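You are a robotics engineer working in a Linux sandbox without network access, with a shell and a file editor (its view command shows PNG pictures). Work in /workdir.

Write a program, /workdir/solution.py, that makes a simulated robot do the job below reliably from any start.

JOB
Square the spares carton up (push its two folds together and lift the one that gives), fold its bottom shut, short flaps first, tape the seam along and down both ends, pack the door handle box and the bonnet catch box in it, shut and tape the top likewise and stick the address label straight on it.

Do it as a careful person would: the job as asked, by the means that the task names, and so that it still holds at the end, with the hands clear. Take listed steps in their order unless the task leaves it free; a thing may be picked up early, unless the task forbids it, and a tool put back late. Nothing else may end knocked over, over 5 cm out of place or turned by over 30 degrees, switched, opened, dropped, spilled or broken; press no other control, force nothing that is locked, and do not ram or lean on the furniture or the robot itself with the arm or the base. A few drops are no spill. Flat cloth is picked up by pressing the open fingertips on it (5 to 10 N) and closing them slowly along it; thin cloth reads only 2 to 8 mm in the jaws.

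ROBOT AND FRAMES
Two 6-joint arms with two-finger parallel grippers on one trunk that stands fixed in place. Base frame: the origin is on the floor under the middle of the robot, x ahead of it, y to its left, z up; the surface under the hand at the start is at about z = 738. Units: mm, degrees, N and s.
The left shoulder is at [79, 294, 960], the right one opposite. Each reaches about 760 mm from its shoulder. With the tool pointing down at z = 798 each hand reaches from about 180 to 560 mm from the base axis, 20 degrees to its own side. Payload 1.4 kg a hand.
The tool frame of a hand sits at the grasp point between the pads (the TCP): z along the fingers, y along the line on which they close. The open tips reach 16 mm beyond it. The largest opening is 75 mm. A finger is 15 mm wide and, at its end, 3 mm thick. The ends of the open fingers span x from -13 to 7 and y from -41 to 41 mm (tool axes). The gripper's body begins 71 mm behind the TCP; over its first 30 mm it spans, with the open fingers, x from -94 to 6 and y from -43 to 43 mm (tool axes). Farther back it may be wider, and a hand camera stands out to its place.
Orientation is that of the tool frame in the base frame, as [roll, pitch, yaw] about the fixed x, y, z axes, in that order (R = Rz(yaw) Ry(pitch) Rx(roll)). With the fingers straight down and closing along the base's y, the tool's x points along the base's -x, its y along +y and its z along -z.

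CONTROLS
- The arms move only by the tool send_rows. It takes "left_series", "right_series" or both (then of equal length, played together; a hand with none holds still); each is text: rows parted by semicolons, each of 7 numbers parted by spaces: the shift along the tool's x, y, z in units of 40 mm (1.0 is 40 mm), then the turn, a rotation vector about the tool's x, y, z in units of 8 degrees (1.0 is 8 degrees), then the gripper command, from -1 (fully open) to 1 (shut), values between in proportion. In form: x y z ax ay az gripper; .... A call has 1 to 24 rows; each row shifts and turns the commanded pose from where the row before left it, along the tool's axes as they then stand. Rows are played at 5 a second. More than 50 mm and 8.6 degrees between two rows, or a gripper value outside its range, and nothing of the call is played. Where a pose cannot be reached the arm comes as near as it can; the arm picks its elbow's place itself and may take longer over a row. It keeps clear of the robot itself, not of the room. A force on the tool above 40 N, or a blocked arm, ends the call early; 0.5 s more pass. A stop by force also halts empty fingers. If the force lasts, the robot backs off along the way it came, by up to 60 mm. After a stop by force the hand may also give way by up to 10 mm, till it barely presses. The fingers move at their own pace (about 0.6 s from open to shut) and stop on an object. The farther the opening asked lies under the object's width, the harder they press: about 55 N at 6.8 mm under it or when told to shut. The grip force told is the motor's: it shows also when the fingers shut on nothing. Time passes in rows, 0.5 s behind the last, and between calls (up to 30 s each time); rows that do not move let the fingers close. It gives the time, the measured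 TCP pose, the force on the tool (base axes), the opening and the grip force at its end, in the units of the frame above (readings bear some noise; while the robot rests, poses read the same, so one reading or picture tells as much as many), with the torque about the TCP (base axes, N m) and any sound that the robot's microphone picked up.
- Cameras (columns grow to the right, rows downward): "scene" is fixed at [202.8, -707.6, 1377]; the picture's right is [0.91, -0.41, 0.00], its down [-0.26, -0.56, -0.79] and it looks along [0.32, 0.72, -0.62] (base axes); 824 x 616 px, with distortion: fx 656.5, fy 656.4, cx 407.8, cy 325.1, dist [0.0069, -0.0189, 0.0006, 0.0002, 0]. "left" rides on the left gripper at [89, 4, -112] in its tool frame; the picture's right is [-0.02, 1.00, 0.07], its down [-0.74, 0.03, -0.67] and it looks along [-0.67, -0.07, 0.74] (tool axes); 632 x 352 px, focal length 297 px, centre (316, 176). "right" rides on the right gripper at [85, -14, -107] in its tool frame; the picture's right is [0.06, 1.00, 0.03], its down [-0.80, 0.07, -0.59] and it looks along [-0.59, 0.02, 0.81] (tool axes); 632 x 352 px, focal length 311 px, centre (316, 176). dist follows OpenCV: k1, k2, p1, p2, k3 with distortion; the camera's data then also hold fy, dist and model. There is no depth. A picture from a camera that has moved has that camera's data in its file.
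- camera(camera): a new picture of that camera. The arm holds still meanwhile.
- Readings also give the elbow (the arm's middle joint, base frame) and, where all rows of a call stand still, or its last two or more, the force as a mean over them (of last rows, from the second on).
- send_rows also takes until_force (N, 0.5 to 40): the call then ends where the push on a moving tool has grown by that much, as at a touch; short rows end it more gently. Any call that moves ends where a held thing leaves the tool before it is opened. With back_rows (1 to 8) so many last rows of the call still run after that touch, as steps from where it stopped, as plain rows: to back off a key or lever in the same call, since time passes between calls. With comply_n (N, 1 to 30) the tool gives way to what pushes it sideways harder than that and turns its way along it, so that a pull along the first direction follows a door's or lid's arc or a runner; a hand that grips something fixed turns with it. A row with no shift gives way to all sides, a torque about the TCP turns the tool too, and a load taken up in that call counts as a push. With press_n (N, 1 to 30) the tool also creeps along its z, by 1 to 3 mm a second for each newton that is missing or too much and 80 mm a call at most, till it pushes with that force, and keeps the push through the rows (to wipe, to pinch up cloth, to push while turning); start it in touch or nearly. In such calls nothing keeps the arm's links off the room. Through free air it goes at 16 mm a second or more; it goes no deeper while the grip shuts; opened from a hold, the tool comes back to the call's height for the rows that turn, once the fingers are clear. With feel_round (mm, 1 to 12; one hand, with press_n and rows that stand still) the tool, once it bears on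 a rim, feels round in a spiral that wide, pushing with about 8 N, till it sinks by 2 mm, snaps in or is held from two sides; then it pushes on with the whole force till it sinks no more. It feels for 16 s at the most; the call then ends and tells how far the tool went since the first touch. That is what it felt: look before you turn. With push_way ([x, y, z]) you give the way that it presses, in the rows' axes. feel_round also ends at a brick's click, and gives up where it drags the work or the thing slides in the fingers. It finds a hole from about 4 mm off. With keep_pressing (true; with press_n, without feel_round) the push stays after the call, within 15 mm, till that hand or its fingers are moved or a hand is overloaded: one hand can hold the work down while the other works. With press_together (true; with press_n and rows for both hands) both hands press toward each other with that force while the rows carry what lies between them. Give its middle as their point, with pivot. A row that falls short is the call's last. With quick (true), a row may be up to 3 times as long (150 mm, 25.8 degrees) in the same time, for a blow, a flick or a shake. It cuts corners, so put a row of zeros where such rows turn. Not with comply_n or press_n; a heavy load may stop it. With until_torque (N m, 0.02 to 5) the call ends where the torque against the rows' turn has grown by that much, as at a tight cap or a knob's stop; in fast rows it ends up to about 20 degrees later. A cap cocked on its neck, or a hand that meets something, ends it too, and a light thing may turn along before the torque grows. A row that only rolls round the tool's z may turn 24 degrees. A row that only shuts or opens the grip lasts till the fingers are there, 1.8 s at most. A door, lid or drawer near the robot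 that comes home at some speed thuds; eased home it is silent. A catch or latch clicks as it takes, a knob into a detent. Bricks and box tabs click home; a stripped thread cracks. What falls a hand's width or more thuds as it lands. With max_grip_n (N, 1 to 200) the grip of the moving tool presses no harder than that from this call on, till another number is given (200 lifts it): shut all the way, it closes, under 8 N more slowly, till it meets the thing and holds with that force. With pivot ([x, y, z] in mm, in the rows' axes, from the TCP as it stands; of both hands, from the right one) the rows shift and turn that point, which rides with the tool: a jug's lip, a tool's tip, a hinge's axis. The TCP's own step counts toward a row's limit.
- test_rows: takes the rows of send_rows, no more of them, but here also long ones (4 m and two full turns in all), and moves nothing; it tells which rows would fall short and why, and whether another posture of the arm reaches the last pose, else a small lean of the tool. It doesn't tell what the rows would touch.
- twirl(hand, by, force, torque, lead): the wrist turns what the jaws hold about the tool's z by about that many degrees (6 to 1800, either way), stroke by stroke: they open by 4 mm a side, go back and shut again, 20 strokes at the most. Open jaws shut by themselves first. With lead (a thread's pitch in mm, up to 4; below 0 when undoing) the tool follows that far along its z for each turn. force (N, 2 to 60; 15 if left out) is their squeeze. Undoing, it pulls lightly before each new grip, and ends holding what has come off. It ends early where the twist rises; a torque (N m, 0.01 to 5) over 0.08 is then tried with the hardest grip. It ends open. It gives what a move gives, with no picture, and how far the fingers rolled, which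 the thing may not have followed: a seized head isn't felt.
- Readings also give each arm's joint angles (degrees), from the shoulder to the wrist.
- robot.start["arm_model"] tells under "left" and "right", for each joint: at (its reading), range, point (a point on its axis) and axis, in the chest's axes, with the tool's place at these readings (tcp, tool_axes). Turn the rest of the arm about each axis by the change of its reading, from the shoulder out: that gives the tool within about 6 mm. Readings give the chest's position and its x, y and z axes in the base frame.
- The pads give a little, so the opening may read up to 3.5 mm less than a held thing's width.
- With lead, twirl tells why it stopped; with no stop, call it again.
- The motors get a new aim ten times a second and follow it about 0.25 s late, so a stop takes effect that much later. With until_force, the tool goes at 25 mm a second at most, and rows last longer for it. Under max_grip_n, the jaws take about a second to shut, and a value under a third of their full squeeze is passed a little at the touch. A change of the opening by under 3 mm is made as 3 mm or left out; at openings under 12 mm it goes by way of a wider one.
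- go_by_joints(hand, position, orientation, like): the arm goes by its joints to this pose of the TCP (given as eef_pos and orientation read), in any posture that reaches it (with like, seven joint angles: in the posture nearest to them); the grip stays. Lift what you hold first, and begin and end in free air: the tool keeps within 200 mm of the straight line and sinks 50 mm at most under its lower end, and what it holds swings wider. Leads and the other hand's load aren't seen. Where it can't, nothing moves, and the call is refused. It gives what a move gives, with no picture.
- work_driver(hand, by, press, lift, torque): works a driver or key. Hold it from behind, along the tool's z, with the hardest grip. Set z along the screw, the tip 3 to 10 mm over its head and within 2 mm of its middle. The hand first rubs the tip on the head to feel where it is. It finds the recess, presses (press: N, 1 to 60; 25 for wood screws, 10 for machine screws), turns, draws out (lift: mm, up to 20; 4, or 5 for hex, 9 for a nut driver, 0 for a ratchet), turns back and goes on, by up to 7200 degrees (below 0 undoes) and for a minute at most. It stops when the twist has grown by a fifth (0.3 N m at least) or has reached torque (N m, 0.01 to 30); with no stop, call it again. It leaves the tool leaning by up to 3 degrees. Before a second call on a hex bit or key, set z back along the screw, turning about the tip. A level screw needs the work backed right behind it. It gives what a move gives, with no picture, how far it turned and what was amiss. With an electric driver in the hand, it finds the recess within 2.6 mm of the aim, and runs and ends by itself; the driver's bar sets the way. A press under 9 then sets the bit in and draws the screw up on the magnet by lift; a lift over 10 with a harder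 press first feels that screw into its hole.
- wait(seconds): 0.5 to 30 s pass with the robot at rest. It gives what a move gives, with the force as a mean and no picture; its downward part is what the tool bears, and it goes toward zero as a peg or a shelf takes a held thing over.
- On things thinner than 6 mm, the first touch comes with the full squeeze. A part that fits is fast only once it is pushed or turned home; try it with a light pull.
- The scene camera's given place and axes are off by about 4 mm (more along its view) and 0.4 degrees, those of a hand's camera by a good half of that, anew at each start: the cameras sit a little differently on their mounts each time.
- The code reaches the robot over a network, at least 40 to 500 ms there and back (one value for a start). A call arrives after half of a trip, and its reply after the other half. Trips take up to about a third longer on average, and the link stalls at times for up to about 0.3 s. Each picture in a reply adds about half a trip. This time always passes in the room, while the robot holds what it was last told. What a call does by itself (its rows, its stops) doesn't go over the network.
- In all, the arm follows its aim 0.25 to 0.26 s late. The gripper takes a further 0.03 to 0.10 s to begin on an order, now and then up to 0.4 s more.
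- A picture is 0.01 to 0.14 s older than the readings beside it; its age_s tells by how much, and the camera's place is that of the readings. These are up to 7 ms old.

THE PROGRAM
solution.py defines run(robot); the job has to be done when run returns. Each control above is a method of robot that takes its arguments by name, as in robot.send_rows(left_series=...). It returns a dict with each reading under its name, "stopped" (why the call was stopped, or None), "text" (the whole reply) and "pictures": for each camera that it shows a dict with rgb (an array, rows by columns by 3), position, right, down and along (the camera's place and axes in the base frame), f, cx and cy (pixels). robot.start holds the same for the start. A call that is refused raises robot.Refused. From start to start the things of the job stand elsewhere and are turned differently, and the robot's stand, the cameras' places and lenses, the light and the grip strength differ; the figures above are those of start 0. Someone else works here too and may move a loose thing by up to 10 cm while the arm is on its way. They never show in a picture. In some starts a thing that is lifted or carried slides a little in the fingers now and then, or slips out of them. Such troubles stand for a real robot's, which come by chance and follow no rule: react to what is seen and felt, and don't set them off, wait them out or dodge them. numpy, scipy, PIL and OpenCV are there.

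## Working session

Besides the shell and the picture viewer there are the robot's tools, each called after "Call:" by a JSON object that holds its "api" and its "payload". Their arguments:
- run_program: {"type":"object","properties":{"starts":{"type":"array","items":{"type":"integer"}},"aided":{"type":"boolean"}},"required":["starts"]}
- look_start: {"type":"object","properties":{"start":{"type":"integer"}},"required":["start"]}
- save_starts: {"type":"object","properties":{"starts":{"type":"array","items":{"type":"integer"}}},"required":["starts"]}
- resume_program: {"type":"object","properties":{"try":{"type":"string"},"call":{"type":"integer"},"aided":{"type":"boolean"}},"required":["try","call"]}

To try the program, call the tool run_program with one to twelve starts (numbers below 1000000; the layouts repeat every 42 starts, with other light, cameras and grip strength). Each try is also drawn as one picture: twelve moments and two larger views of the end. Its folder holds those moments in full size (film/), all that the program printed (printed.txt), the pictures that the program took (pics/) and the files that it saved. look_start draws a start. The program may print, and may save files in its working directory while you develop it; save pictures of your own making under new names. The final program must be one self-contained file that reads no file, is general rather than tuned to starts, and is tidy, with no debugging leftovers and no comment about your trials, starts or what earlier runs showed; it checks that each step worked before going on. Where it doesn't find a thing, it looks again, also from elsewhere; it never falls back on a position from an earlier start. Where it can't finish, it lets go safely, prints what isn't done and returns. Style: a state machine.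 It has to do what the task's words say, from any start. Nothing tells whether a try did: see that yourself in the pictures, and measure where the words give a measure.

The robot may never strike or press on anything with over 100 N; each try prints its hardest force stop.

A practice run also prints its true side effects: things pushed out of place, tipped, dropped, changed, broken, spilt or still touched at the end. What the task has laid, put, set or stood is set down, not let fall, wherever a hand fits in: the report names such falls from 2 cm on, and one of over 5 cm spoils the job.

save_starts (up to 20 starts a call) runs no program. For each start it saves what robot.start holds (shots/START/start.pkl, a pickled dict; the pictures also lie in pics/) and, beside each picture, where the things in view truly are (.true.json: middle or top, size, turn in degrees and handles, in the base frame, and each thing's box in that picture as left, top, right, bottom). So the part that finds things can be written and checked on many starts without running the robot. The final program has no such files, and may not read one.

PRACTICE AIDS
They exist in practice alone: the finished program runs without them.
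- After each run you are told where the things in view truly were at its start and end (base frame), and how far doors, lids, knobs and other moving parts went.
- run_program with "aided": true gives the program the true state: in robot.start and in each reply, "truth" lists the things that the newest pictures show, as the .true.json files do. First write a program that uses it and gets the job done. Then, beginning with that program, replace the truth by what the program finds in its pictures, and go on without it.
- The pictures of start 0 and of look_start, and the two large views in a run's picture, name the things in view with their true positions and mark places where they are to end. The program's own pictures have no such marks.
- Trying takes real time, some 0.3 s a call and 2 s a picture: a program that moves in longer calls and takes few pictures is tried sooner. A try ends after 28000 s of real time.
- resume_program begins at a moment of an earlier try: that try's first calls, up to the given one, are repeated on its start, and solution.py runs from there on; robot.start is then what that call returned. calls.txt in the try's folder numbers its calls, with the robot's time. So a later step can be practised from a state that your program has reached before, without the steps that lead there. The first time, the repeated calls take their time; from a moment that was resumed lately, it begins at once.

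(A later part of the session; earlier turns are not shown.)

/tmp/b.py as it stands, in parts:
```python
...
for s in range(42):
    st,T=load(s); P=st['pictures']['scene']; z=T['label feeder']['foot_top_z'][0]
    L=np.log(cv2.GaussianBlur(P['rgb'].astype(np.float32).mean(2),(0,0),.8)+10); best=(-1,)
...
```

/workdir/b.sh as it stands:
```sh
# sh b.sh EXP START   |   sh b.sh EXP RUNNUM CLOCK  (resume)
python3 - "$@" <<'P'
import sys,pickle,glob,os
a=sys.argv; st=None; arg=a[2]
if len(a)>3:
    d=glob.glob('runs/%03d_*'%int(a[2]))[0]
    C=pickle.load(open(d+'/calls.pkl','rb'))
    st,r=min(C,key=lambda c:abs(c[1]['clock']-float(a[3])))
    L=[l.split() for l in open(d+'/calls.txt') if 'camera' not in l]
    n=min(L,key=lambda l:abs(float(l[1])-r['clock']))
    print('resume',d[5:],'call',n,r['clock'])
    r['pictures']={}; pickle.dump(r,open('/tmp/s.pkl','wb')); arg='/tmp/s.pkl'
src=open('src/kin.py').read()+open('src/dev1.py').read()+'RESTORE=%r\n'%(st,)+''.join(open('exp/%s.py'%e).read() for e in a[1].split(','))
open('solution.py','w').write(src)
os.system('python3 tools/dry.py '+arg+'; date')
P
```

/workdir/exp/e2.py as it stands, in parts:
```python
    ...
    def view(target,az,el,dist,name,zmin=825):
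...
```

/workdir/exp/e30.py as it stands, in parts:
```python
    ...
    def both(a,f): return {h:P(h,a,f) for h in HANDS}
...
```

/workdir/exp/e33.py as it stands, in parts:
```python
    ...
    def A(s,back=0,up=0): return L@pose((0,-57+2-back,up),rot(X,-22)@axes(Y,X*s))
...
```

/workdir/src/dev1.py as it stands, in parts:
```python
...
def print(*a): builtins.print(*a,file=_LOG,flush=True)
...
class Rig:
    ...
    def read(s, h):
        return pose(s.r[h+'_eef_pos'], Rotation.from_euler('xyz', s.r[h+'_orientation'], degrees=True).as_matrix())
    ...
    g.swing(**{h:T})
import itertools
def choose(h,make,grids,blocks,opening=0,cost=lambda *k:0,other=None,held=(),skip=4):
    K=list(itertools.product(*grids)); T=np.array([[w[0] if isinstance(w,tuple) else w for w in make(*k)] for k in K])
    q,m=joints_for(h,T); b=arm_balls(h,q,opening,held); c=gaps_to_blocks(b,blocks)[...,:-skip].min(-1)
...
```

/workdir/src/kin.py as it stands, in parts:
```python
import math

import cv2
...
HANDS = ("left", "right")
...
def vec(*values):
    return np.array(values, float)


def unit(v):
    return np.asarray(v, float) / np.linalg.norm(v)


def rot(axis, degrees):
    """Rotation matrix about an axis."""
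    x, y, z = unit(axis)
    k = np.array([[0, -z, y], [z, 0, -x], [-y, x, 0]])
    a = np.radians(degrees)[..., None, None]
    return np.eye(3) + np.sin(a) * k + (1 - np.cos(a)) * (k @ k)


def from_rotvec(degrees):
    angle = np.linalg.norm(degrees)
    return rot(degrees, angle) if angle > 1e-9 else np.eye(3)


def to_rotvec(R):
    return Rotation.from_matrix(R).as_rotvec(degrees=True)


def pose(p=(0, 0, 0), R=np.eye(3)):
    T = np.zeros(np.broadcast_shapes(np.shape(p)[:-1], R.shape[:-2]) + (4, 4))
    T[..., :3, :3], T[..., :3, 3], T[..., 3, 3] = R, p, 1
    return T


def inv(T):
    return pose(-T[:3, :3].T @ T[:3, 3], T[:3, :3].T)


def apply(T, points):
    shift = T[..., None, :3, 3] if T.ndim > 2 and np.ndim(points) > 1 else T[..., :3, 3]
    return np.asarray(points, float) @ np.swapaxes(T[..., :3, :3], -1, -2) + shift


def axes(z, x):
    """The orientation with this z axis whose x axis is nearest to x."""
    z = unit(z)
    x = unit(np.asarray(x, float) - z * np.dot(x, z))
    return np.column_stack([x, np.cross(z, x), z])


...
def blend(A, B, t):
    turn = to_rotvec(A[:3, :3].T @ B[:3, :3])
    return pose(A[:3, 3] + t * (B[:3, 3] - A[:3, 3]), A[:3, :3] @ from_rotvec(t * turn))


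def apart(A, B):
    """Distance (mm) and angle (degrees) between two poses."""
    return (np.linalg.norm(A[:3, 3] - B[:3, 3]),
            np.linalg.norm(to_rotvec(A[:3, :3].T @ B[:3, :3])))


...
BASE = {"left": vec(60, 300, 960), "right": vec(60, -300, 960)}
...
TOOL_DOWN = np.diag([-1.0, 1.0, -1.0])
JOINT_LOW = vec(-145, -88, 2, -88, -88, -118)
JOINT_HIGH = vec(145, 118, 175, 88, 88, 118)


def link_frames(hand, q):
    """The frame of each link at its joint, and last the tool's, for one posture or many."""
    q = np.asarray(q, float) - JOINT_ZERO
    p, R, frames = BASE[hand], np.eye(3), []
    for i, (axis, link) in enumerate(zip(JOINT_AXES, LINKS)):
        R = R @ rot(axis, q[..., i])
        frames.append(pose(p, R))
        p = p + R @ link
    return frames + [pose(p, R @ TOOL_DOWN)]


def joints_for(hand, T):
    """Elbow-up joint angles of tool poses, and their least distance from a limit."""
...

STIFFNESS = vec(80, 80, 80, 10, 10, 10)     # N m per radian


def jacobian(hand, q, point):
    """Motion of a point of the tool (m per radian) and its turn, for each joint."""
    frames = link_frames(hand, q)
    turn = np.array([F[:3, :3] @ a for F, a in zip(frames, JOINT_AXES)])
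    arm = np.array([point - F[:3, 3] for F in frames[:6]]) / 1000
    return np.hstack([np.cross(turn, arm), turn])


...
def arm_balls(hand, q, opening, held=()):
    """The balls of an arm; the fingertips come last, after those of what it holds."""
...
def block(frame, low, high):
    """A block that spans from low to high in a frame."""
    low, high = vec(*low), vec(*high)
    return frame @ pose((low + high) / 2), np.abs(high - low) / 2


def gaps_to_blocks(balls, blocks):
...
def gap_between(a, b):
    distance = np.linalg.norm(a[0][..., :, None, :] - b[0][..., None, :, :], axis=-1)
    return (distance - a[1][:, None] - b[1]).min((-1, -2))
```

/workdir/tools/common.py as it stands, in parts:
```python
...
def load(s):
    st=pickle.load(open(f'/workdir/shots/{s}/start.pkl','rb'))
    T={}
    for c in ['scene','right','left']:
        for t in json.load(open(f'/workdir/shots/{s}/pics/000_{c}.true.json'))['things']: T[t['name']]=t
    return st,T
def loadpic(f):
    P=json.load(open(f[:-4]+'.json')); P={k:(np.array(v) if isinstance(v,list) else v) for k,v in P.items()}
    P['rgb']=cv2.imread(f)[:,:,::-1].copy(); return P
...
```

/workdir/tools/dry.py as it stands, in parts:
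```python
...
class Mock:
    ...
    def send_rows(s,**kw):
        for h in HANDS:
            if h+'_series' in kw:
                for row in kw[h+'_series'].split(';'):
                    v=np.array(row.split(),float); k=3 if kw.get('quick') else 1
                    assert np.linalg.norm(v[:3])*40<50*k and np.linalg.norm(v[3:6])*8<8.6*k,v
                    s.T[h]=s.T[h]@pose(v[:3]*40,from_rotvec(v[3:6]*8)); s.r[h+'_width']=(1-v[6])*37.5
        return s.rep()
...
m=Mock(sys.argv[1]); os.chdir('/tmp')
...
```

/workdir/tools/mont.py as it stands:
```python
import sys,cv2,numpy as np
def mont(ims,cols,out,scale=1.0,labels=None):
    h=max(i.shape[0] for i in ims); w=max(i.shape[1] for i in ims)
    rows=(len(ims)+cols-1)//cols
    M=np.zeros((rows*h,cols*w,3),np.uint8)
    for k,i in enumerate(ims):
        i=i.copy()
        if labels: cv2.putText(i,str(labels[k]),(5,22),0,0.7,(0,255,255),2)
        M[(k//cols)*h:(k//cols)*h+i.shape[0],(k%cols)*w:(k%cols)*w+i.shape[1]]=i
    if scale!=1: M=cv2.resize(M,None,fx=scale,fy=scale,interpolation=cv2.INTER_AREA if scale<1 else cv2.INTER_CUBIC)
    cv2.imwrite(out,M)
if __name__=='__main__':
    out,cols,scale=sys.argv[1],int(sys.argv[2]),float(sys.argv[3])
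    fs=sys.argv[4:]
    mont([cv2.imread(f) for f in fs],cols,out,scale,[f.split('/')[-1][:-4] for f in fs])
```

View /workdir/v/a.png

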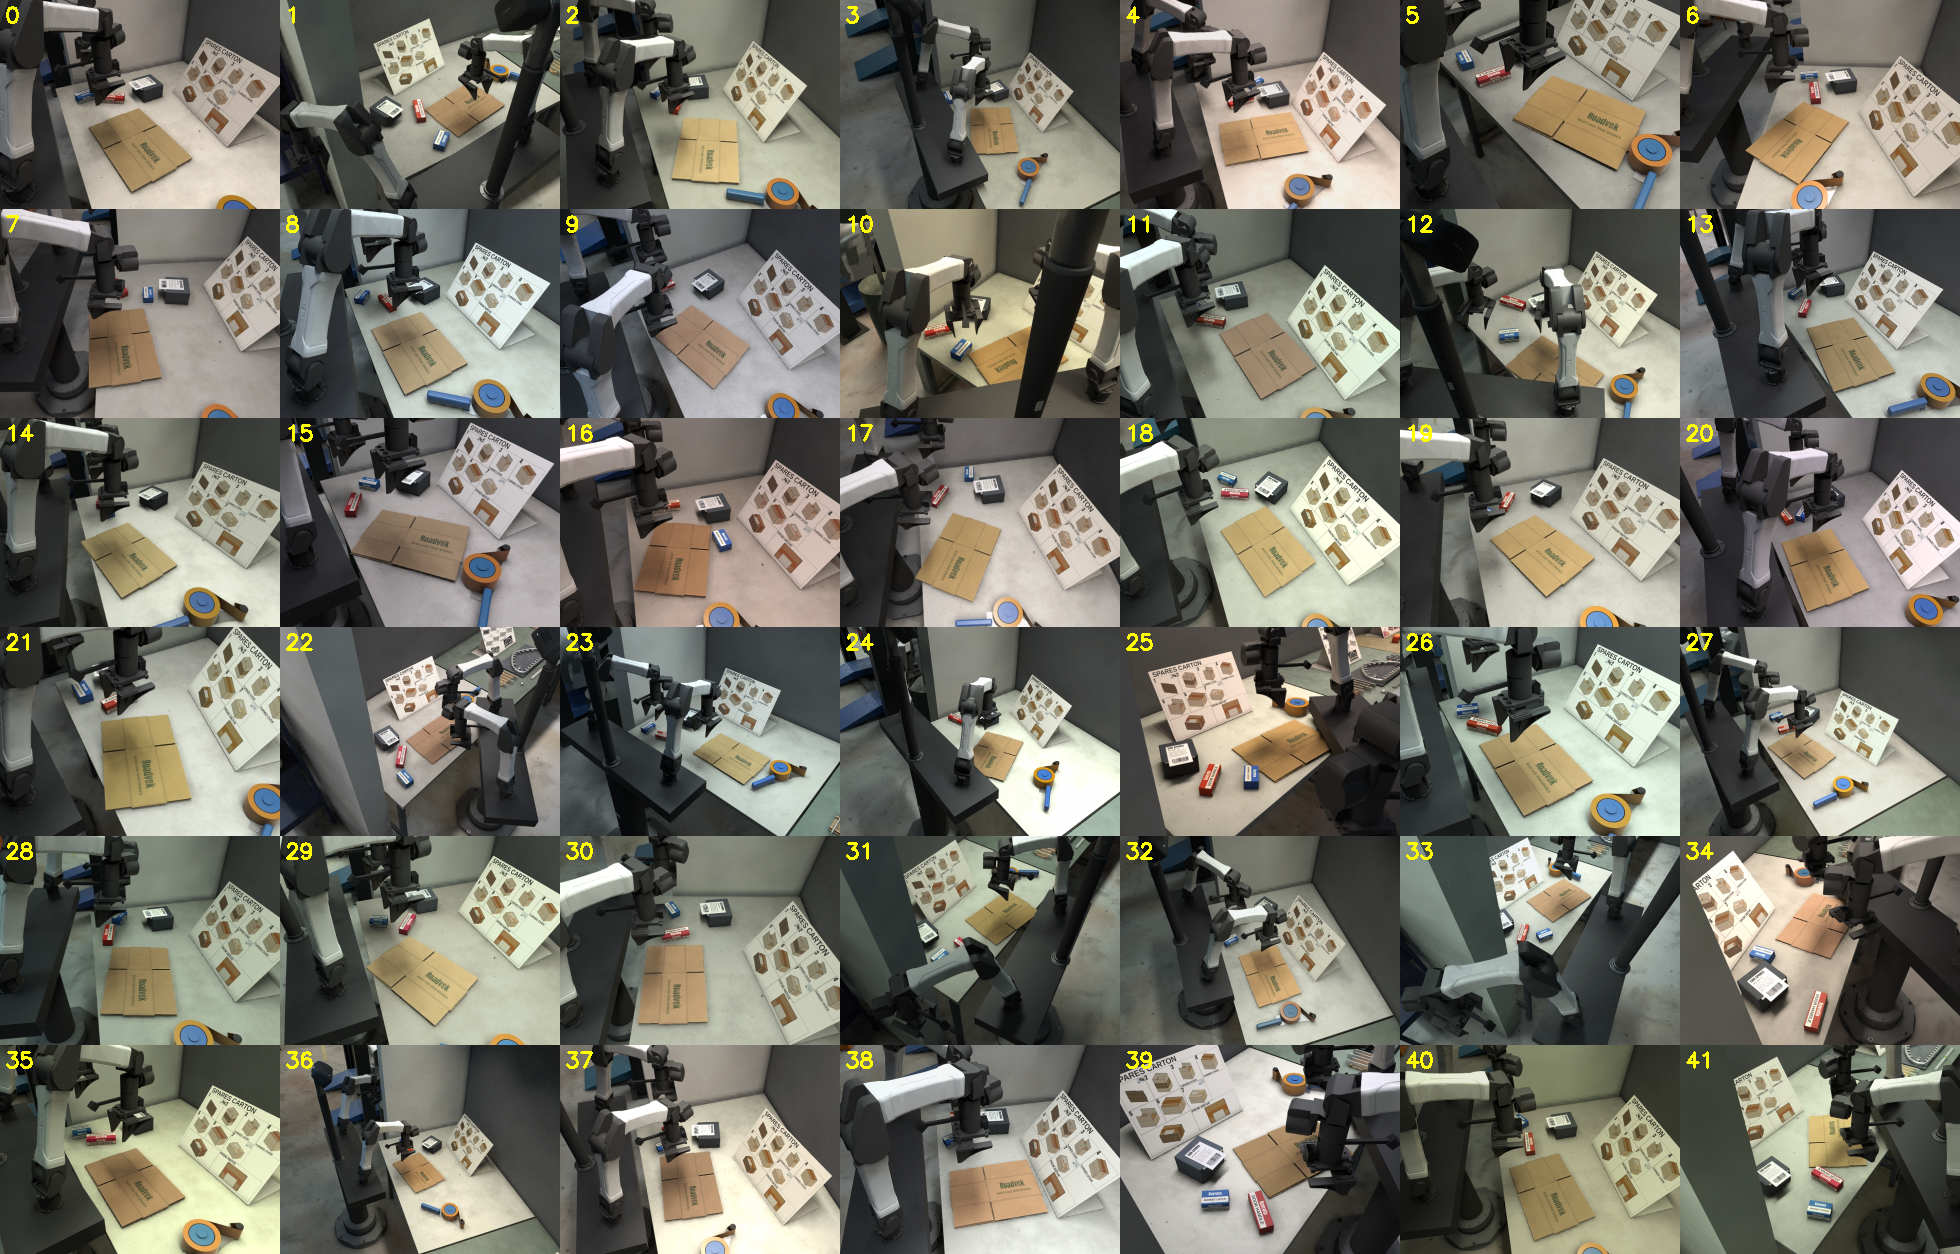

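```bash
cd /workdir && rm v/a.png; sed -i "s/T\['label feeder'\]/T['door handle box']/" /tmp/b.py; time python3 /tmp/b.py | sed 's/\.0//g; s/\.//g' | tr -s ' '
```

```text
0 0 [215 384 738] front 170 wall 449 L [338 204 951] R [321 -87 953] [210, 101, 4]
1 -6 [266 244 738] front 151 wall 294 L [336 500 952] R [ 289 -269 954] [210, 101, 4]
2 -2 [245 349 745] front 154 wall 409 L [ 296 154 1006] R [ 312 -115 961] None
3 0 [194 375 737] front 191 wall 440 L [334 210 952] R [270 -34 952] [210, 101, 4]
4 -6 [296 274 733] front 124 wall 327 L [270 41 949] R [ 332 -296 994] [210, 101, 4]
5 6 [263 359 741] front 77 wall 435 L [ 263 76 1008] R [ 329 -218 997] [210, 101, 4]
6 23 [ 84 1043 736] front -156 wall 1137 L [ 220 494 1011] R [ 357 -169 952] None
7 22 [120 997 738] front -152 wall 1083 L [ 219 490 1015] R [ 330 -216 953] [210, 101, 4]
8 6 [157 418 731] front 176 wall 504 L [ 291 162 1013] R [328 -67 946] [210, 101, 4]
9 3 [238 421 742] front 121 wall 493 L [339 265 957] R [270 -42 957] [210, 101, 4]
10 -47 [542 355 747] front 200 wall 402 L [324 82 962] R [ 315 -238 994] None
11 3 [177 337 736] front 187 wall 412 L [310 121 951] R [262 -78 986] [210, 101, 4]
12 -57 [814 537 742] front 271 wall 688 L [322 90 958] R [ 335 -209 958] [210, 101, 4]
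13 2 [209 353 738] front 161 wall 423 L [355 172 954] R [ 255 -98 1013] [210, 101, 4]
14 6 [195 401 743] front 140 wall 483 L [293 158 980] R [ 313 -113 958] [210, 101, 4]
15 -2 [226 319 739] front 172 wall 379 L [268 47 955] R [ 302 -299 1025] [210, 101, 4]
16 -6 [287 389 738] front 145 wall 441 L [339 204 953] R [ 300 -146 994] [210, 101, 4]
17 5 [208 404 743] front 136 wall 482 L [ 312 243 1026] R [263 -75 997] [210, 101, 4]
18 -2 [327 292 733] front 70 wall 355 L [282 430 947] R [ 292 -161 993] [210, 101, 4]
19 3 [248 404 732] front 112 wall 475 L [334 208 947] R [ 311 -116 947] [210, 101, 4]
20 7 [376 992 734] front -120 wall 1050 L [332 216 949] R [320 -90 948] [210, 101, 4]
21 -6 [321 256 732] front 97 wall 312 L [318 104 947] R [ 364 -227 973] [210, 101, 4]
22 -60 [996 15 748] front -236 wall 569 L [ 251 106 1026] R [ 302 -140 1010] [210, 101, 4]
23 -1 [232 260 738] front 159 wall 322 L [269 39 954] R [ 334 -253 953] [210, 101, 4]
24 -1 [195 375 737] front 198 wall 436 L [179 518 993] R [323 -84 952] None
25 -48 [611 277 748] front 103 wall 396 L [291 418 962] R [ 342 -197 963] [210, 101, 4]
26 6 [158 321 731] front 185 wall 408 L [314 108 977] R [ 306 -300 977] [210, 101, 4]
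27 -4 [296 331 736] front 117 wall 389 L [321 93 951] R [ 364 -240 951] [210, 101, 4]
28 7 [222 351 734] front 111 wall 432 L [357 166 948] R [ 316 -112 980] [210, 101, 4]
29 7 [413 688 740] front -120 wall 744 L [ 270 37 1000] R [ 274 -191 1021] [210, 101, 4]
30 0 [218 426 735] front 167 wall 491 L [ 286 172 1000] R [ 265 -67 1000] [210, 101, 4]
31 -7 [302 374 745] front 136 wall 426 L [260 578 962] R [ 293 -160 986] [210, 101, 4]
32 0 [167 351 737] front 218 wall 416 L [267 54 952] R [ 365 -229 952] [210, 101, 4]
33 -33 [697 177 739] front -130 wall 373 L [346 490 953] R [ 332 -364 990] [210, 101, 4]
34 3 [-106 163 738] front 478 wall 253 L [314 108 953] R [ 299 -145 1004] [210, 101, 4]
35 -5 [239 337 734] front 180 wall 388 L [312 117 991] R [ 340 -200 949] [210, 101, 4]
36 -6 [325 234 735] front 91 wall 291 L [364 469 954] R [ 342 -251 951] None
37 0 [191 378 736] front 194 wall 443 L [ 307 132 1011] R [ 308 -123 951] [210, 101, 4]
38 -3 [237 366 731] front 170 wall 423 L [319 94 946] R [ 294 -159 1011] [210, 101, 4]
39 -40 [474 249 744] front 134 wall 297 L [354 177 960] R [ 304 -138 1005] [210, 101, 4]
40 6 [268 257 739] front 83 wall 333 L [316 106 954] R [ 334 -210 984] [210, 101, 4]
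41 -43 [316 107 731] front 168 wall 79 L [310 120 947] R [ 306 -133 992] [210, 101, 4]
real	1m44.900s
user	1m30.650s
sys	0m18.095s
```

View /workdir/v/a.png

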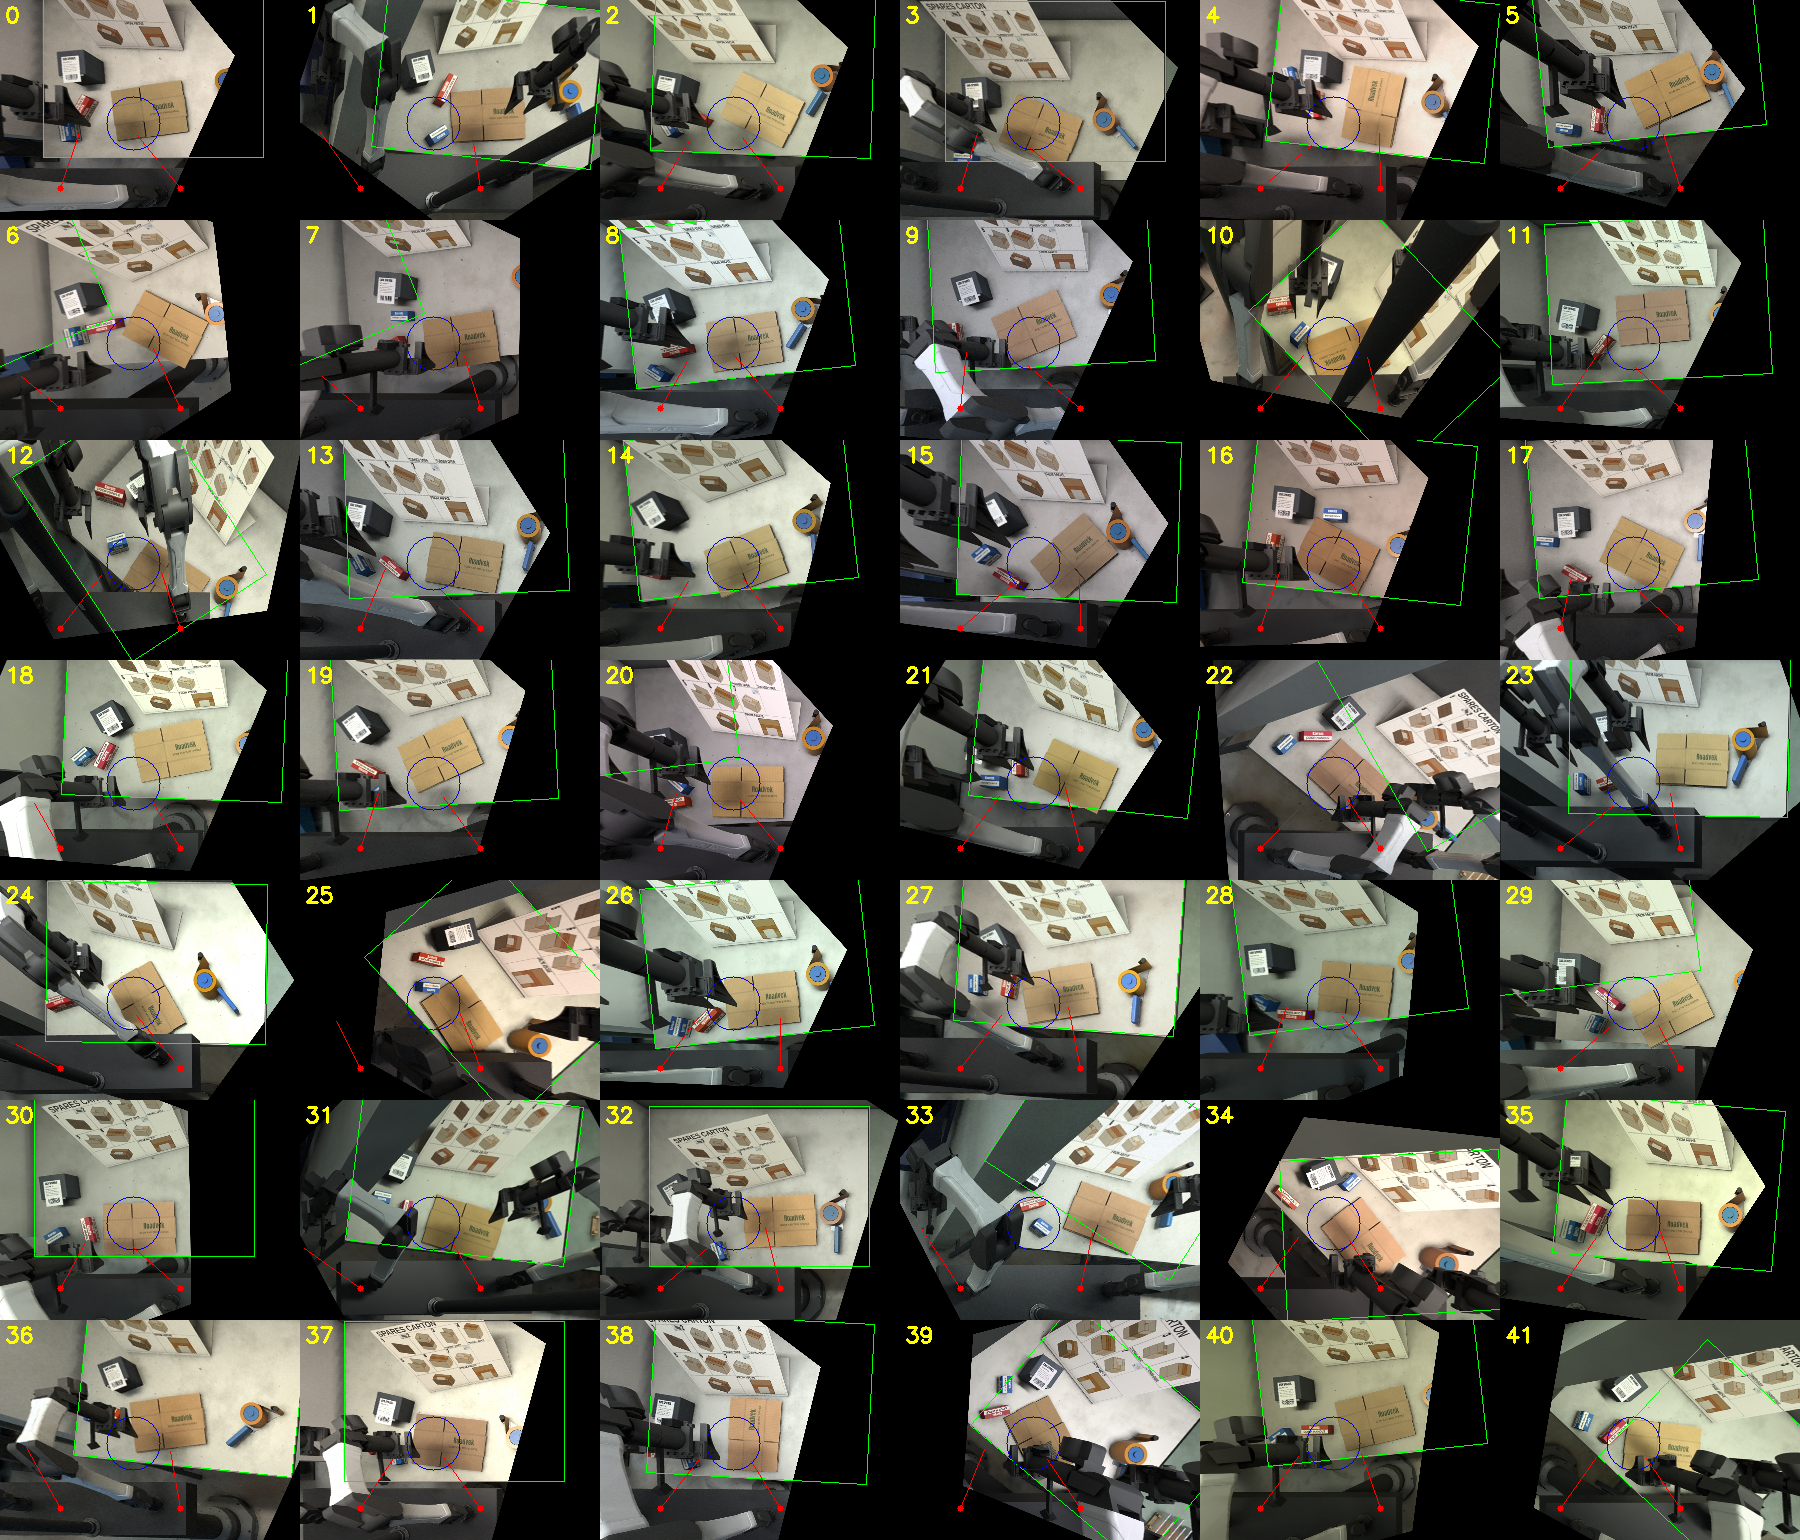

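```bash
cd /workdir
cat runs/*/out.txt | grep -E "^  !|STOP" | sed 's/[0-9.-]\+/N/g' | cut -c1-330 | sort | uniq -c | sort -rn | head -20; python3 -c "
exec(open('tools/common.py').read())
import collections
S=collections.defaultdict(set)
for s in range(42):
    st,T=load(s)
    for n in ('address label','label feeder','leaflet','blue tape gun'):
        if n in T: S[n].add(tuple(int(x) for x in T[n]['size']))
for n in S: print(n,S[n])
print(st['text'][:200]); print({k:v for k,v in st['pictures']['scene'].items() if k!='rgb'})
print([(j['at'],j['range']) for j in st['arm_model']['left']['joints']] if 'joints' in st['arm_model']['left'] else st['arm_model']['left'])
print(set((load(s)[0]['pictures']['scene']['rgb'].shape,load(s)[0]['pictures']['left']['rgb'].shape,'dist' in load(s)[0]['pictures']['left'],load(s)[0]['pictures']['scene'].get('model')) for s in range(42)))
"
```

```text
      8   ! heard: rip
      6   ! the left forearm leant on something, up to N N
      4 STOP stopped in row N (right hand): the force on the tool changed by as much as was asked; the 
      4 STOP stopped in row N (left hand): the force on the tool changed by as much as was asked; the c
      3 STOP stopped in row N (left hand): the held thing left the tool; the commanded pose is now the measured one
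      3   ! left hand out of reach, approached as far as the arm can: row N (row N: the arm would meet the robot's body; short by N mm and N degrees)
      2   ! heard: snap
      1 STOP stopped in row N (right hand): the force on the tool passed its limit at N N (the readings are from after the stop); th
      1 STOP stopped in row N (right hand): the force on the tool changed by as much as was asked; the commanded pose now lies on the
      1 STOP stopped in row N (right hand): the arm was blocked (hand on something outside); the comman
      1 STOP stopped in row N (left hand): the force on the tool changed by as much as was asked; the commanded pose now lies on the 
      1 STOP stopped in row N (left hand): the arm was blocked; the commanded pose is now the measured one
      1 STOP stopped in row N (left hand): the arm was blocked (hand on something outside); the comman
address label {(76, 114, 0)}
label feeder {(120, 118, 75)}
blue tape gun {(307, 125, 58)}
leaflet {(420, 193, 265)}
clock: 0.0
left_eef_pos: [310.3, 120.0, 946.8]
left_orientation: [-179.7, -0.2, 179.9]
left_force: [0.5, -0.2, 0.1]
left_moment: [-0.04, 0.04, 0.02]
left_width: 74.9
left_grasp_force: 0.1
left_joint a
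{'position': array([ 578.2,  808.7, 1652.9]), 'right': array([-1. ,  0.2,  0. ]), 'down': array([ 0.1,  0.7, -0.7]), 'along': array([-0.1, -0.7, -0.7]), 'f': 844.2, 'cx': 430.4, 'cy': 306.3, 'fy': 841.7, 'dist': array([0., 0., 0., 0., 0.]), 'model': 'radial', 'age_s': 0.111}
{'at': [31.33, 16.34, 0.0, 93.42, 70.27, 89.69, 31.16], 'range': [[-148.0, 173.0], [-88.0, 118.0], [0.0, 0.0], [2.0, 175.0], [-88.0, 88.0], [2.0, 178.0], [-118.0, 118.0]], 'point': [[60.0, 300.0, -40.9], [77.1, 289.6, 0.0], [77.1, 289.6, 0.0], [140.5, 251.0, 253.3], [354.8, 120.6, 227.0], [388.5, 100.1, 153.0], [354.7, 120.4, 117.7]], 'axis': [[0.0, 0.0, -1.0], [0.5199, 0.8542, 0.0], [0.0, 0.0, 0.0], [0.5199, 0.8542, 0.0], [0.5199, 0.8542, 0.0], [0.8542, -0.5199, -0.0005], [0.0032, 0.0044, 1.0]], 'slides': [False, False, False, False, False, False, False], 'tcp': [310.2, 120.0, -13.1], 'tool_axes': [[-1.0, 0.0028, 0.0032], [0.0028, 1.0, -0.0044], [-0.0032, -0.0044, -1.0]]}
{((616, 824, 3), (352, 632, 3), False, 'radial')}
```

```bash
cd /workdir && cp src/kin.py src/kin_old.py && sed -i "s#src/kin.py#src/kin_old.py#" b.sh && python3 - <<'E'
s=open('src/kin.py').read()
s=s.replace('import math\n','import itertools\nimport math\n')
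s=s.replace('''def unit(v):''','''def cos(degrees):
    return np.cos(np.radians(degrees))


def sin(degrees):
    return np.sin(np.radians(degrees))


def unit(v):''')
s=s.replace('''def inv(T):''','''def level(x, y, z, yaw):
    """A pose that is turned about the vertical alone."""
    return pose(vec(x, y, z), rot(Z, yaw))


def inv(T):''')
s=s.replace('''def link_frames(hand, q):''','''def tip_at(point, R):
    """The tool pose that puts the end of the fingers at a point."""
    return pose(point - R @ TIP, R)


def link_frames(hand, q):''')
s=s.replace('''JOINT_HIGH = vec(145, 118, 175, 88, 88, 118)
''','''JOINT_HIGH = vec(145, 118, 175, 88, 88, 118)
STIFFNESS = vec(80, 80, 80, 10, 10, 10)     # N m per radian
TIP = vec(-3, 0, 16)
''').replace('''STIFFNESS = vec(80, 80, 80, 10, 10, 10)     # N m per radian


def jacobian''','def jacobian').replace("JOINT_LOW = vec(-145, -88, 2,","JOINT_LOW = vec(-145, -88, 22,")
open('src/kin.py','w').write(s)
E
cat > src/rig.py <<'E'


# ---------------------------------------------------------------- moving the arms
# A way is a list of stations. A station is a true tool pose, or such a pose and the force
# with which the tool is to push there; the soft joints are sent that much beyond the pose.

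NO_PUSH = np.zeros(3)
TRUNK = block(np.eye(4), (-200, -440, 0), (180, 440, 866))


class Trouble(Exception):
    """A step cannot go on as planned."""


def other_hand(hand):
    return HANDS[hand == "left"]


def with_push(station):
    return station if isinstance(station, tuple) else (station, NO_PUSH)


class Arm:
    """One arm: where it is read, where it truly aims, and what it holds."""

    def __init__(self, hand, reply):
        self.hand = hand
        self.offsets = np.zeros(6)          # true joint angles less the read ones
        self.read(reply)
        self.opening = self.width
        self.take(None)
        self.rest_here()

    def read(self, reply):
        turn = Rotation.from_euler("xyz", reply[self.hand + "_orientation"], degrees=True)
        self.reading = pose(reply[self.hand + "_eef_pos"], turn.as_matrix())
        self.read_joints = joints_for(self.hand, self.reading)[0]
        self.width = reply[self.hand + "_width"]

    def rest_here(self):
        self.command, self.joints = self.reading, self.read_joints + self.offsets
        self.push, self.trim = NO_PUSH, np.zeros(6)

    def take(self, thing, balls=(), weight=0, middle=TIP, point=TIP):
        """Notes what the hand holds; point is where it then pushes from."""
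        self.thing, self.held, self.point = thing, balls, point
        self.weight, self.middle = weight, middle

    @property
    def aim(self):
        return link_frames(self.hand, self.joints)[-1]

    @property
    def place(self):
        return link_frames(self.hand, self.read_joints + self.offsets)[-1]

    def balls(self):
        return arm_balls(self.hand, self.joints, self.width, self.held)

    def solve(self, poses):
        q, margin = joints_for(self.hand, poses)
        read = q - self.offsets
        return q, np.minimum(margin, np.minimum(read - JOINT_LOW, JOINT_HIGH - read).min(-1))

    def command_for(self, q, push):
        tool = link_frames(self.hand, q)[-1]
        torque = (jacobian(self.hand, q, apply(tool, self.point))[:, :3] @ push
                  + jacobian(self.hand, q, apply(tool, self.middle))[:, 2] * self.weight)
        q = q - self.offsets + self.trim + np.degrees(torque / STIFFNESS)
        return link_frames(self.hand, np.clip(q, JOINT_LOW + 0.3, JOINT_HIGH - 0.3))[-1]


class Rig:
    """Plans and plays the moves of both arms."""

    def __init__(self, robot):
        self.robot = robot
        self.arms = {hand: Arm(hand, robot.start) for hand in HANDS}
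        self.sounds = ""

    def note(self, reply):
        for arm in self.arms.values():
            arm.read(reply)
        self.sounds += str(reply.get("heard") or "")
        return reply

    def wait(self, seconds):
        self.note(self.robot.wait(seconds=seconds))

    def play(self, rows, **options):
        """Plays rows of (joint angles, push, command) for one hand or both."""
        for first in range(0, len(next(iter(rows.values()))), 24):
            series = {}
            for hand in rows:
                arm, lines = self.arms[hand], []
                for arm.joints, arm.push, command in rows[hand][first:first + 24]:
                    step, arm.command = inv(arm.command) @ command, command
                    grip = np.clip(1 - arm.opening / 37.5, -1, 1)
                    numbers = [*step[:3, 3] / 40, *to_rotvec(step[:3, :3]) / 8, grip]
                    lines.append(" ".join(f"{n:.5f}" for n in numbers))
                series[hand + "_series"] = "; ".join(lines)
            reply = self.note(self.robot.send_rows(**series, **options))
            lost = [h for h in rows if reply["stopped"] or f"{h} hand out of reach" in reply["text"]]
            for hand in lost:
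                self.arms[hand].rest_here()
            if lost:
                raise Trouble(reply["stopped"] or "a pose was out of reach")

    def rows_along(self, legs, step, turn):
        """Cuts legs into rows; a leg gives, for each hand, joint angles and push at t in 0..1."""
        rows = {hand: [] for hand in legs[0]}
        last = {hand: self.arms[hand].command for hand in rows}
        for leg in legs:
            count = 1
            for hand, at in leg.items():
                point = pose(self.arms[hand].point)
                far, turned = apart(*[link_frames(hand, at(t)[0])[-1] @ point for t in (0, 1)])
                pushed = np.linalg.norm(at(1)[1] - at(0)[1])
                count = max(count, math.ceil(max(far / step, turned / turn, pushed / 2)))
            while True:
                new = {hand: [(*s, self.arms[hand].command_for(*s))
                              for s in map(at, np.linspace(0, 1, count + 1)[1:])]
                       for hand, at in leg.items()}
                steps = [apart(a, b) for hand in new for a, b in
                         itertools.pairwise([last[hand]] + [row[2] for row in new[hand]])]
                if np.all(np.max(steps, 0) < (48, 8.4)):
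                    break
                count += 1 + count // 3
                if count > 300:
                    raise Trouble("the arm cannot follow that way")
            for hand in rows:
                rows[hand] += new[hand]
                last[hand] = new[hand][-1][2]
        return rows

    def follow(self, step=20, turn=6, **ways):
        """Takes the hands straight from station to station, in step with each other."""
        def line(arm, a, b):
            point = pose(arm.point)

            def at(t):
                q, margin = arm.solve(blend(a[0] @ point, b[0] @ point, t) @ inv(point))
                if margin < -4:
                    raise Trouble(f"the {arm.hand} hand cannot reach that pose")
                return q, a[1] + t * (b[1] - a[1])
            return at

        legs = [{} for _ in range(max(map(len, ways.values())))]
        for hand, way in ways.items():
            arm = self.arms[hand]
            way = [(arm.aim, arm.push)] + [with_push(s) for s in way + way[-1:] * len(legs)]
            for leg, (a, b) in zip(legs, itertools.pairwise(way)):
                leg[hand] = line(arm, a, b)
        self.play(self.rows_along(legs, step, turn))

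    def go(self, step=20, turn=6, **stations):
        self.follow(step, turn, **{hand: [station] for hand, station in stations.items()})

    def jaws(self, squeeze=200, **openings):
        rows = {}
        for hand, opening in openings.items():
            arm = self.arms[hand]
            arm.opening = opening
            rows[hand] = [(arm.joints, arm.push, arm.command)]
        self.play(rows, max_grip_n=squeeze)

    def settle(self, hand):
        """Takes out, in free air, what friction leaves between aim and place."""
        arm = self.arms[hand]
        arm.trim = arm.trim + np.clip(arm.joints - arm.read_joints - arm.offsets, -2, 2)
        self.go(**{hand: arm.aim})

    def clearance(self, hand, q, blocks, opening, held, other, touching=False):
        """The least gap of each posture; with touching, the fingertips are left out."""
        balls = arm_balls(hand, q, opening, held)
        gaps = gaps_to_blocks(balls, blocks + [TRUNK])
        gap = (gaps[..., :-4] if touching else gaps).min(-1)
        return gap if other is None else np.minimum(gap, gap_between(balls, other) - 15)

    def rate(self, hand, ways, blocks, opening=0, held=(), other=None):
        """For each way, the least room that it leaves, in mm or in degrees of a joint."""
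        poses = np.array([[with_push(station)[0] for station in way] for way in ways])
        q, room = self.arms[hand].solve(poses)
        room = room.min(-1)
        near = room > -5
        if near.any():
            gap = self.clearance(hand, q[near], blocks, opening, held, other, touching=True)
            room[near] = np.minimum(room[near], gap.min(-1))
        return room

    def choose(self, hand, make, options, blocks, cost=lambda *option: 0, **carried):
        """Of all combinations of options, the one for which make gives the best way."""
        options = list(itertools.product(*options))
        room = self.rate(hand, [make(*option) for option in options], blocks, **carried)
        merit = 4 * np.minimum(room, 10) + 20 * np.minimum(room, 2) - [cost(*o) for o in options]
        if room[merit.argmax()] < -3:
            raise Trouble(f"the {hand} hand has no room for that")
        return options[merit.argmax()]

    def swing(self, hand, postures):
        """Takes an arm straight by its joints through some postures."""
        def line(a, b):
            return {hand: lambda t: (a + t * (b - a), NO_PUSH)}

        arm = self.arms[hand]
        arm.trim = np.zeros(6)
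        legs = [line(a, b) for a, b in itertools.pairwise([arm.joints, *postures])]
        self.play(self.rows_along(legs, *((25, 6) if arm.thing else (40, 8))))

    def travel(self, hand, goal, blocks):
        """Takes a hand through free air, by way of up to two other postures."""
        arm, other = self.arms[hand], self.arms[other_hand(hand)].balls()
        start, (end, margin) = arm.joints, arm.solve(with_push(goal)[0])
        if margin < -3:
            raise Trouble(f"the {hand} hand cannot reach that pose")

        def gap(q):
            return self.clearance(hand, q, blocks, max(arm.width, arm.opening), arm.held, other)

        def free(a, b):
            t = np.linspace(0, 1, 4 + int(np.abs(b - a).max() / 2.5))
            gaps = gap(a + t[:, None] * (b - a))
            return np.all(gaps >= np.minimum(12, np.minimum(gaps[0] - 2 + 40 * t,
                                                            gaps[-1] + 38 - 40 * t)))

        if free(start, end):
            return self.swing(hand, [end])
        random = np.random.default_rng(0)
        vias = (start + (end - start) * np.clip(random.uniform(-0.5, 1.5, (1500, 1)), 0, 1)
                + random.normal(size=(1500, 6)) * random.uniform(4, 35, (1500, 1)))
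        vias = np.clip(vias, JOINT_LOW + 10, JOINT_HIGH - 10)
        wrists = link_frames(hand, vias)[4][:, :2, 3] - BASE[hand][:2]
        ahead = wrists[:, 0] * cos(vias[:, 0]) + wrists[:, 1] * sin(vias[:, 0]) > 80
        vias = vias[ahead & (gap(vias) > 20)]
        vias = vias[np.argsort(sum(np.linalg.norm(vias - q, axis=1) for q in (start, end)))]
        firsts, lasts = [], []
        for via in vias[:400]:
            out, back = free(start, via), free(via, end)
            if out and back:
                return self.swing(hand, [via, end])
            firsts += [via] * out
            lasts += [via] * back
        for a, b in itertools.product(firsts[:40], lasts[:40]):
            if free(a, b):
                return self.swing(hand, [a, b, end])
        raise Trouble(f"the {hand} hand finds no free way")
E
sed -i 's/firsts += \[via\] \* out/firsts += [via] if out else []/; s/lasts += \[via\] \* back/lasts += [via] if back else []/' src/rig.py
cat > src/eyes.py <<'E'


# ---------------------------------------------------------------- cameras

CAMERAS = HANDS + ("scene",)
FINGER_OUTLINE = np.array([(9, -3, 20), (9, 6, 20), (-14, -3, 19), (-14, 6, 19), (9, 28, -52),
                           (9, 28, -66), (9, -3, -66), (-60, -3, -33), (-94, -3, -42)], float)
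PALM_OUTLINE = np.array([(8, y, z) for y in (-66, 66) for z in (-56, -90)], float)


def small_move(values):
    return pose(values[:3], from_rotvec(values[3:]))


def paint(image, corners, value=1):
    """Fills the convex hull of some pixel positions."""
    hull = cv2.convexHull(np.rint(np.clip(corners, -4000, 4000) * 16).astype(np.int32))
    cv2.fillConvexPoly(image, hull, value, cv2.LINE_8, 4)


class View:
    """A picture without distortion, and how the arms were read when it was taken."""

    def __init__(self, camera, picture, arms):
        self.camera, self.rgb = camera, np.ascontiguousarray(picture["rgb"], np.uint8)
        self.lens = np.array([[picture["f"], 0, picture["cx"] - 0.5],
                              [0, picture.get("fy", picture["f"]), picture["cy"] - 0.5], [0, 0, 1]])
        if "dist" in picture:
            self.rgb = cv2.undistort(self.rgb, self.lens, np.array(picture["dist"], float))
        self.given = pose(picture["position"], axes(picture["along"], picture["right"]))
        self.place = self.given
        self.joints = {hand: arm.read_joints for hand, arm in arms.items()}
        self.widths = {hand: arm.width for hand, arm in arms.items()}

    def pixels(self, points):
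        seen = (points - self.place[:3, 3]) @ self.place[:3, :3]
        return seen[..., :2] / np.maximum(seen[..., 2:], 5) @ self.lens[:2, :2] + self.lens[:2, 2]

    def robot_mask(self, offsets):
        """Where the robot's own parts may cover the picture."""
        mask = np.zeros(self.rgb.shape[:2], np.uint8)
        for hand in HANDS:
            q = self.joints[hand] + offsets[hand]
            if hand == self.camera:
                tool = link_frames(hand, q)[-1]
                finger = FINGER_OUTLINE + Y * self.widths[hand] / 2
                for outline in (finger, finger * (1, -1, 1), PALM_OUTLINE):
                    paint(mask, self.pixels(apply(tool, outline)))
                continue
            centres, radii = arm_balls(hand, q, self.widths[hand])
            for centre, radius in [*zip(centres, radii), (BASE[hand], 60)]:
                depth = (centre - self.place[:3, 3]) @ self.place[:3, 2]
                if depth > 2 * radius:
                    size = (1.2 * radius + 5) * self.lens[0, 0] / depth
                    cv2.circle(mask, self.pixels(centre).astype(int).tolist(), int(size), 1, -1)
        return mask > 0


def features_of(view):
    """Directions (camera axes) and descriptors of the marked spots in a picture."""
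    free = ~view.robot_mask({hand: 0 for hand in HANDS})
    spots, marks = cv2.SIFT_create(1200, contrastThreshold=0.015).detectAndCompute(
        cv2.cvtColor(view.rgb, cv2.COLOR_RGB2GRAY), free.astype(np.uint8))
    if len(spots) < 10:
        return np.zeros((0, 3)), np.zeros((0, 128))
    rays = np.array([(*np.subtract(s.pt, 0.25), 1) for s in spots]) @ np.linalg.inv(view.lens).T
    return (rays / np.linalg.norm(rays, axis=1, keepdims=True),
            np.sqrt(marks / marks.sum(1, keepdims=True)))


def shared_spots(features):
    """Spots found again in another picture: both pictures' numbers and both directions."""
    numbers, rays = [], []
    for (i, (a, a_marks)), (j, (b, b_marks)) in itertools.combinations(enumerate(features), 2):
        if not len(a) or not len(b):
            continue
        unlike = 1 - a_marks @ b_marks.T
        mate, nearest = unlike.argmin(1), np.partition(unlike, 1, 1)
        sure = (nearest[:, 0] < 0.56 * nearest[:, 1]) & (unlike.argmin(0)[mate] == range(len(a)))
        pairs = np.stack([a[sure], b[mate[sure]]], 1)
        if len(pairs) < 14:
            continue
        flat = pairs[..., :2] / pairs[..., 2:]
        fit = cv2.findEssentialMat(flat[:, 0], flat[:, 1], np.eye(3), cv2.RANSAC, 0.999, 0.004)[1]
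        if fit is not None and fit.sum() >= 14:
            pairs = pairs[fit.ravel() > 0]
            rays += list(pairs[::1 + len(pairs) // 80])
            numbers += [(i, j)] * (len(rays) - len(numbers))
    return np.array(numbers), np.array(rays)


class Calibration:
    """The offsets of the joint readings and of the cameras on their mounts."""

    SPREAD = np.array([[4] * 6, [4] * 6, [2, 2, 3, .25, .25, .25], [2, 2, 3, .25, .25, .25],
                       [12, 12, 12, .5, .5, .5]])

    def __init__(self, values=np.zeros(30)):
        values = np.reshape(values, (5, 6))
        self.offsets = dict(zip(HANDS, values))
        self.mounts = dict(zip(CAMERAS, map(small_move, values[2:])))

    def place_of(self, view):
        place = view.given @ self.mounts[view.camera]
        if view.camera == "scene":
            return place
        q = view.joints[view.camera]
        read, true = link_frames(view.camera, [q, q + self.offsets[view.camera]])[-1]
        return true @ inv(read) @ place

    def cross(self, views, numbers, rays):
        """Where pairs of rays pass each other, and by how many pixels they miss."""
        places = np.array([self.place_of(view) for view in views])[numbers]
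        a, b = np.einsum("nkij,nkj->kni", places[..., :3, :3], rays)
        between, normal = places[:, 1, :3, 3] - places[:, 0, :3, 3], np.cross(a, b)
        over_a, over_b = np.cross(between, a), np.cross(between, b)
        miss = 320 * (between * normal).sum(1) / np.sqrt((over_a ** 2 + over_b ** 2).sum(1) + 1)
        depth = (over_b * normal).sum(1) / ((normal ** 2).sum(1) + 1e-9)
        depth[np.linalg.norm(normal, axis=1) < 0.15] = np.nan
        return places[:, 0, :3, 3] + a * depth[:, None], miss

    @classmethod
    def fitted(cls, views, features):
        """The calibration under which all pictures agree, the spots' places, and the
        uncertainty (degrees) of the least sure joint offset of each arm."""
        numbers, rays = shared_spots(features)
        if len(numbers) < 200:
            raise Trouble("the pictures have too little in common")
        values, spread = np.zeros(30), cls.SPREAD.ravel()
        for scale in (40, 25, 15, 10, 6, 4, 2.5, 1.5, 1, 0.8, 0.8, 0.8):
            spots, miss = cls(values).cross(views, numbers, rays)
            slopes = np.array([cls(values + d).cross(views, numbers, rays)[1] - miss
                               for d in np.eye(30) * 0.01]) / 0.01
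            weighted = slopes / (1 + (miss / scale) ** 2) ** 2 / (4 * scale) ** 2
            certainty = weighted @ slopes.T + np.diag(spread ** -2.0)
            values = values - np.linalg.solve(certainty, weighted @ miss + values / spread ** 2)
        doubt = np.sqrt(np.diag(np.linalg.inv(certainty)))[:12].reshape(2, 6).max(1)
        return cls(values), spots[(np.abs(miss) < 0.8) & ~np.isnan(spots[:, 0])], doubt
E
cat > /tmp/c.py <<'E'
exec(open('tools/common.py').read())
exec(open('src/rig.py').read()+open('src/eyes.py').read())
import time
np.set_printoptions(precision=2)
for s in (13,55,97,0,9,20):
    d=sorted(glob.glob('runs/03[34]_start%d/'%s))[-1]
    fs=sorted(glob.glob(d+'pics/*.png'))[3:]; L=pickle.load(open(d+'log.pkl','rb')); A=list(zip(fs,L))
    if len(A)>40: A=A[::2]
    V=[View(h,loadpic(f),{k:Arm(k,r) for k in HANDS}) for f,(h,r,_) in A]
    V.append(View('scene',loadpic(d+'pics/000_scene.png'),{k:Arm(k,load(s%42)[0]) for k in HANDS}))
    t=time.time(); F=[features_of(v) for v in V]; c,sp,doubt=Calibration.fitted(V,F)
    print(s,'%.0fs'%(time.time()-t),len(sp),doubt,*c.offsets.values()); print('    ',*[np.r_[m[:3,3],to_rotvec(m[:3,:3])].round(1) for m in c.mounts.values()],(c.place_of(V[-1])@inv(V[-1].given)@vec(400,-100,750,1)-vec(400,-100,750,1)).round(1))
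E
python3 /tmp/c.py
```

```text
13 9s 4260 [0.26 0.27] [ 0.87  0.73  0.2   2.6   1.1  -4.45] [ 1.92  0.43  0.38 -0.63 -1.94 -2.56]
     [ 2.6  1.1 -3.5 -0.1  0.1 -0.1] [ 0.9  1.4 -4.1  0.   0.1 -0. ] [-4.   1.1  6.4 -0.2 -0.4 -0.1] [-7.9  7.3 -7.4  0. ]
55 6s 2054 [0.34 0.34] [ 0.66  0.62  0.32  2.34  1.06 -4.24] [ 1.72  0.64  0.17 -0.32 -1.83 -2.22]
     [ 0.2  1.1  1.4 -0.2  0.  -0. ] [ 1.2  2.  -1.7 -0.  -0.1 -0.1] [ 1.5  2.8 -0.4 -0.1  0.1 -0.1] [-6.3  2.1 -3.3  0. ]
97 7s 4796 [0.29 0.27] [ 0.58  0.57  0.65  2.04  0.99 -4.75] [ 1.77  0.06  1.06 -0.84 -1.97 -2.69]
     [ 2.   0.8 -4.8  0.4  0.1 -0. ] [ 3.6  1.4 -1.6 -0.1  0.3  0. ] [-3.7  1.   1.6 -0.  -0.1 -0.4] [ 0.2  5.  -1.7  0. ]
0 5s 4948 [0.49 0.27] [ 2.87  1.04 -0.05  6.25  0.02 -0.13] [ 2.32  0.28  0.47 -2.16 -0.19  1.78]
     [ 1.4  1.1 -0.7 -0.1  0.2  0.1] [ 0.6  1.7  2.3 -0.1 -0.1 -0.1] [-2.4 -5.4 10.  -0.1 -0.6 -0.8] [-6.  12.1 -3.7  0. ]
9 5s 4069 [0.37 0.27] [ 0.15  0.79  0.38 -1.62  0.16 -1.59] [-0.26 -0.21  1.16 -2.18 -0.01  1.66]
     [-0.5  0.1 -5.2 -0.2 -0.  -0. ] [ 0.3  1.1  1.1 -0.1 -0.  -0. ] [ 2.6  2.8  9.4 -0.  -0.   0.1] [ 2.6  1.6 -9.6  0. ]
20 7s 10039 [0.28 0.26] [ 0.04  1.15  0.13 -0.67  0.5   4.48] [-0.65  0.56  0.33 -1.44  2.78 -0.78]
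     [-1.2  0.7 -1.6  0.1 -0.1  0. ] [ 2.   3.3  0.2  0.1 -0.  -0.1] [ 2.7 -3.5 11.6 -0.1 -0.1  0.4] [ 3.9  8.8 -6.7  0. ]
```

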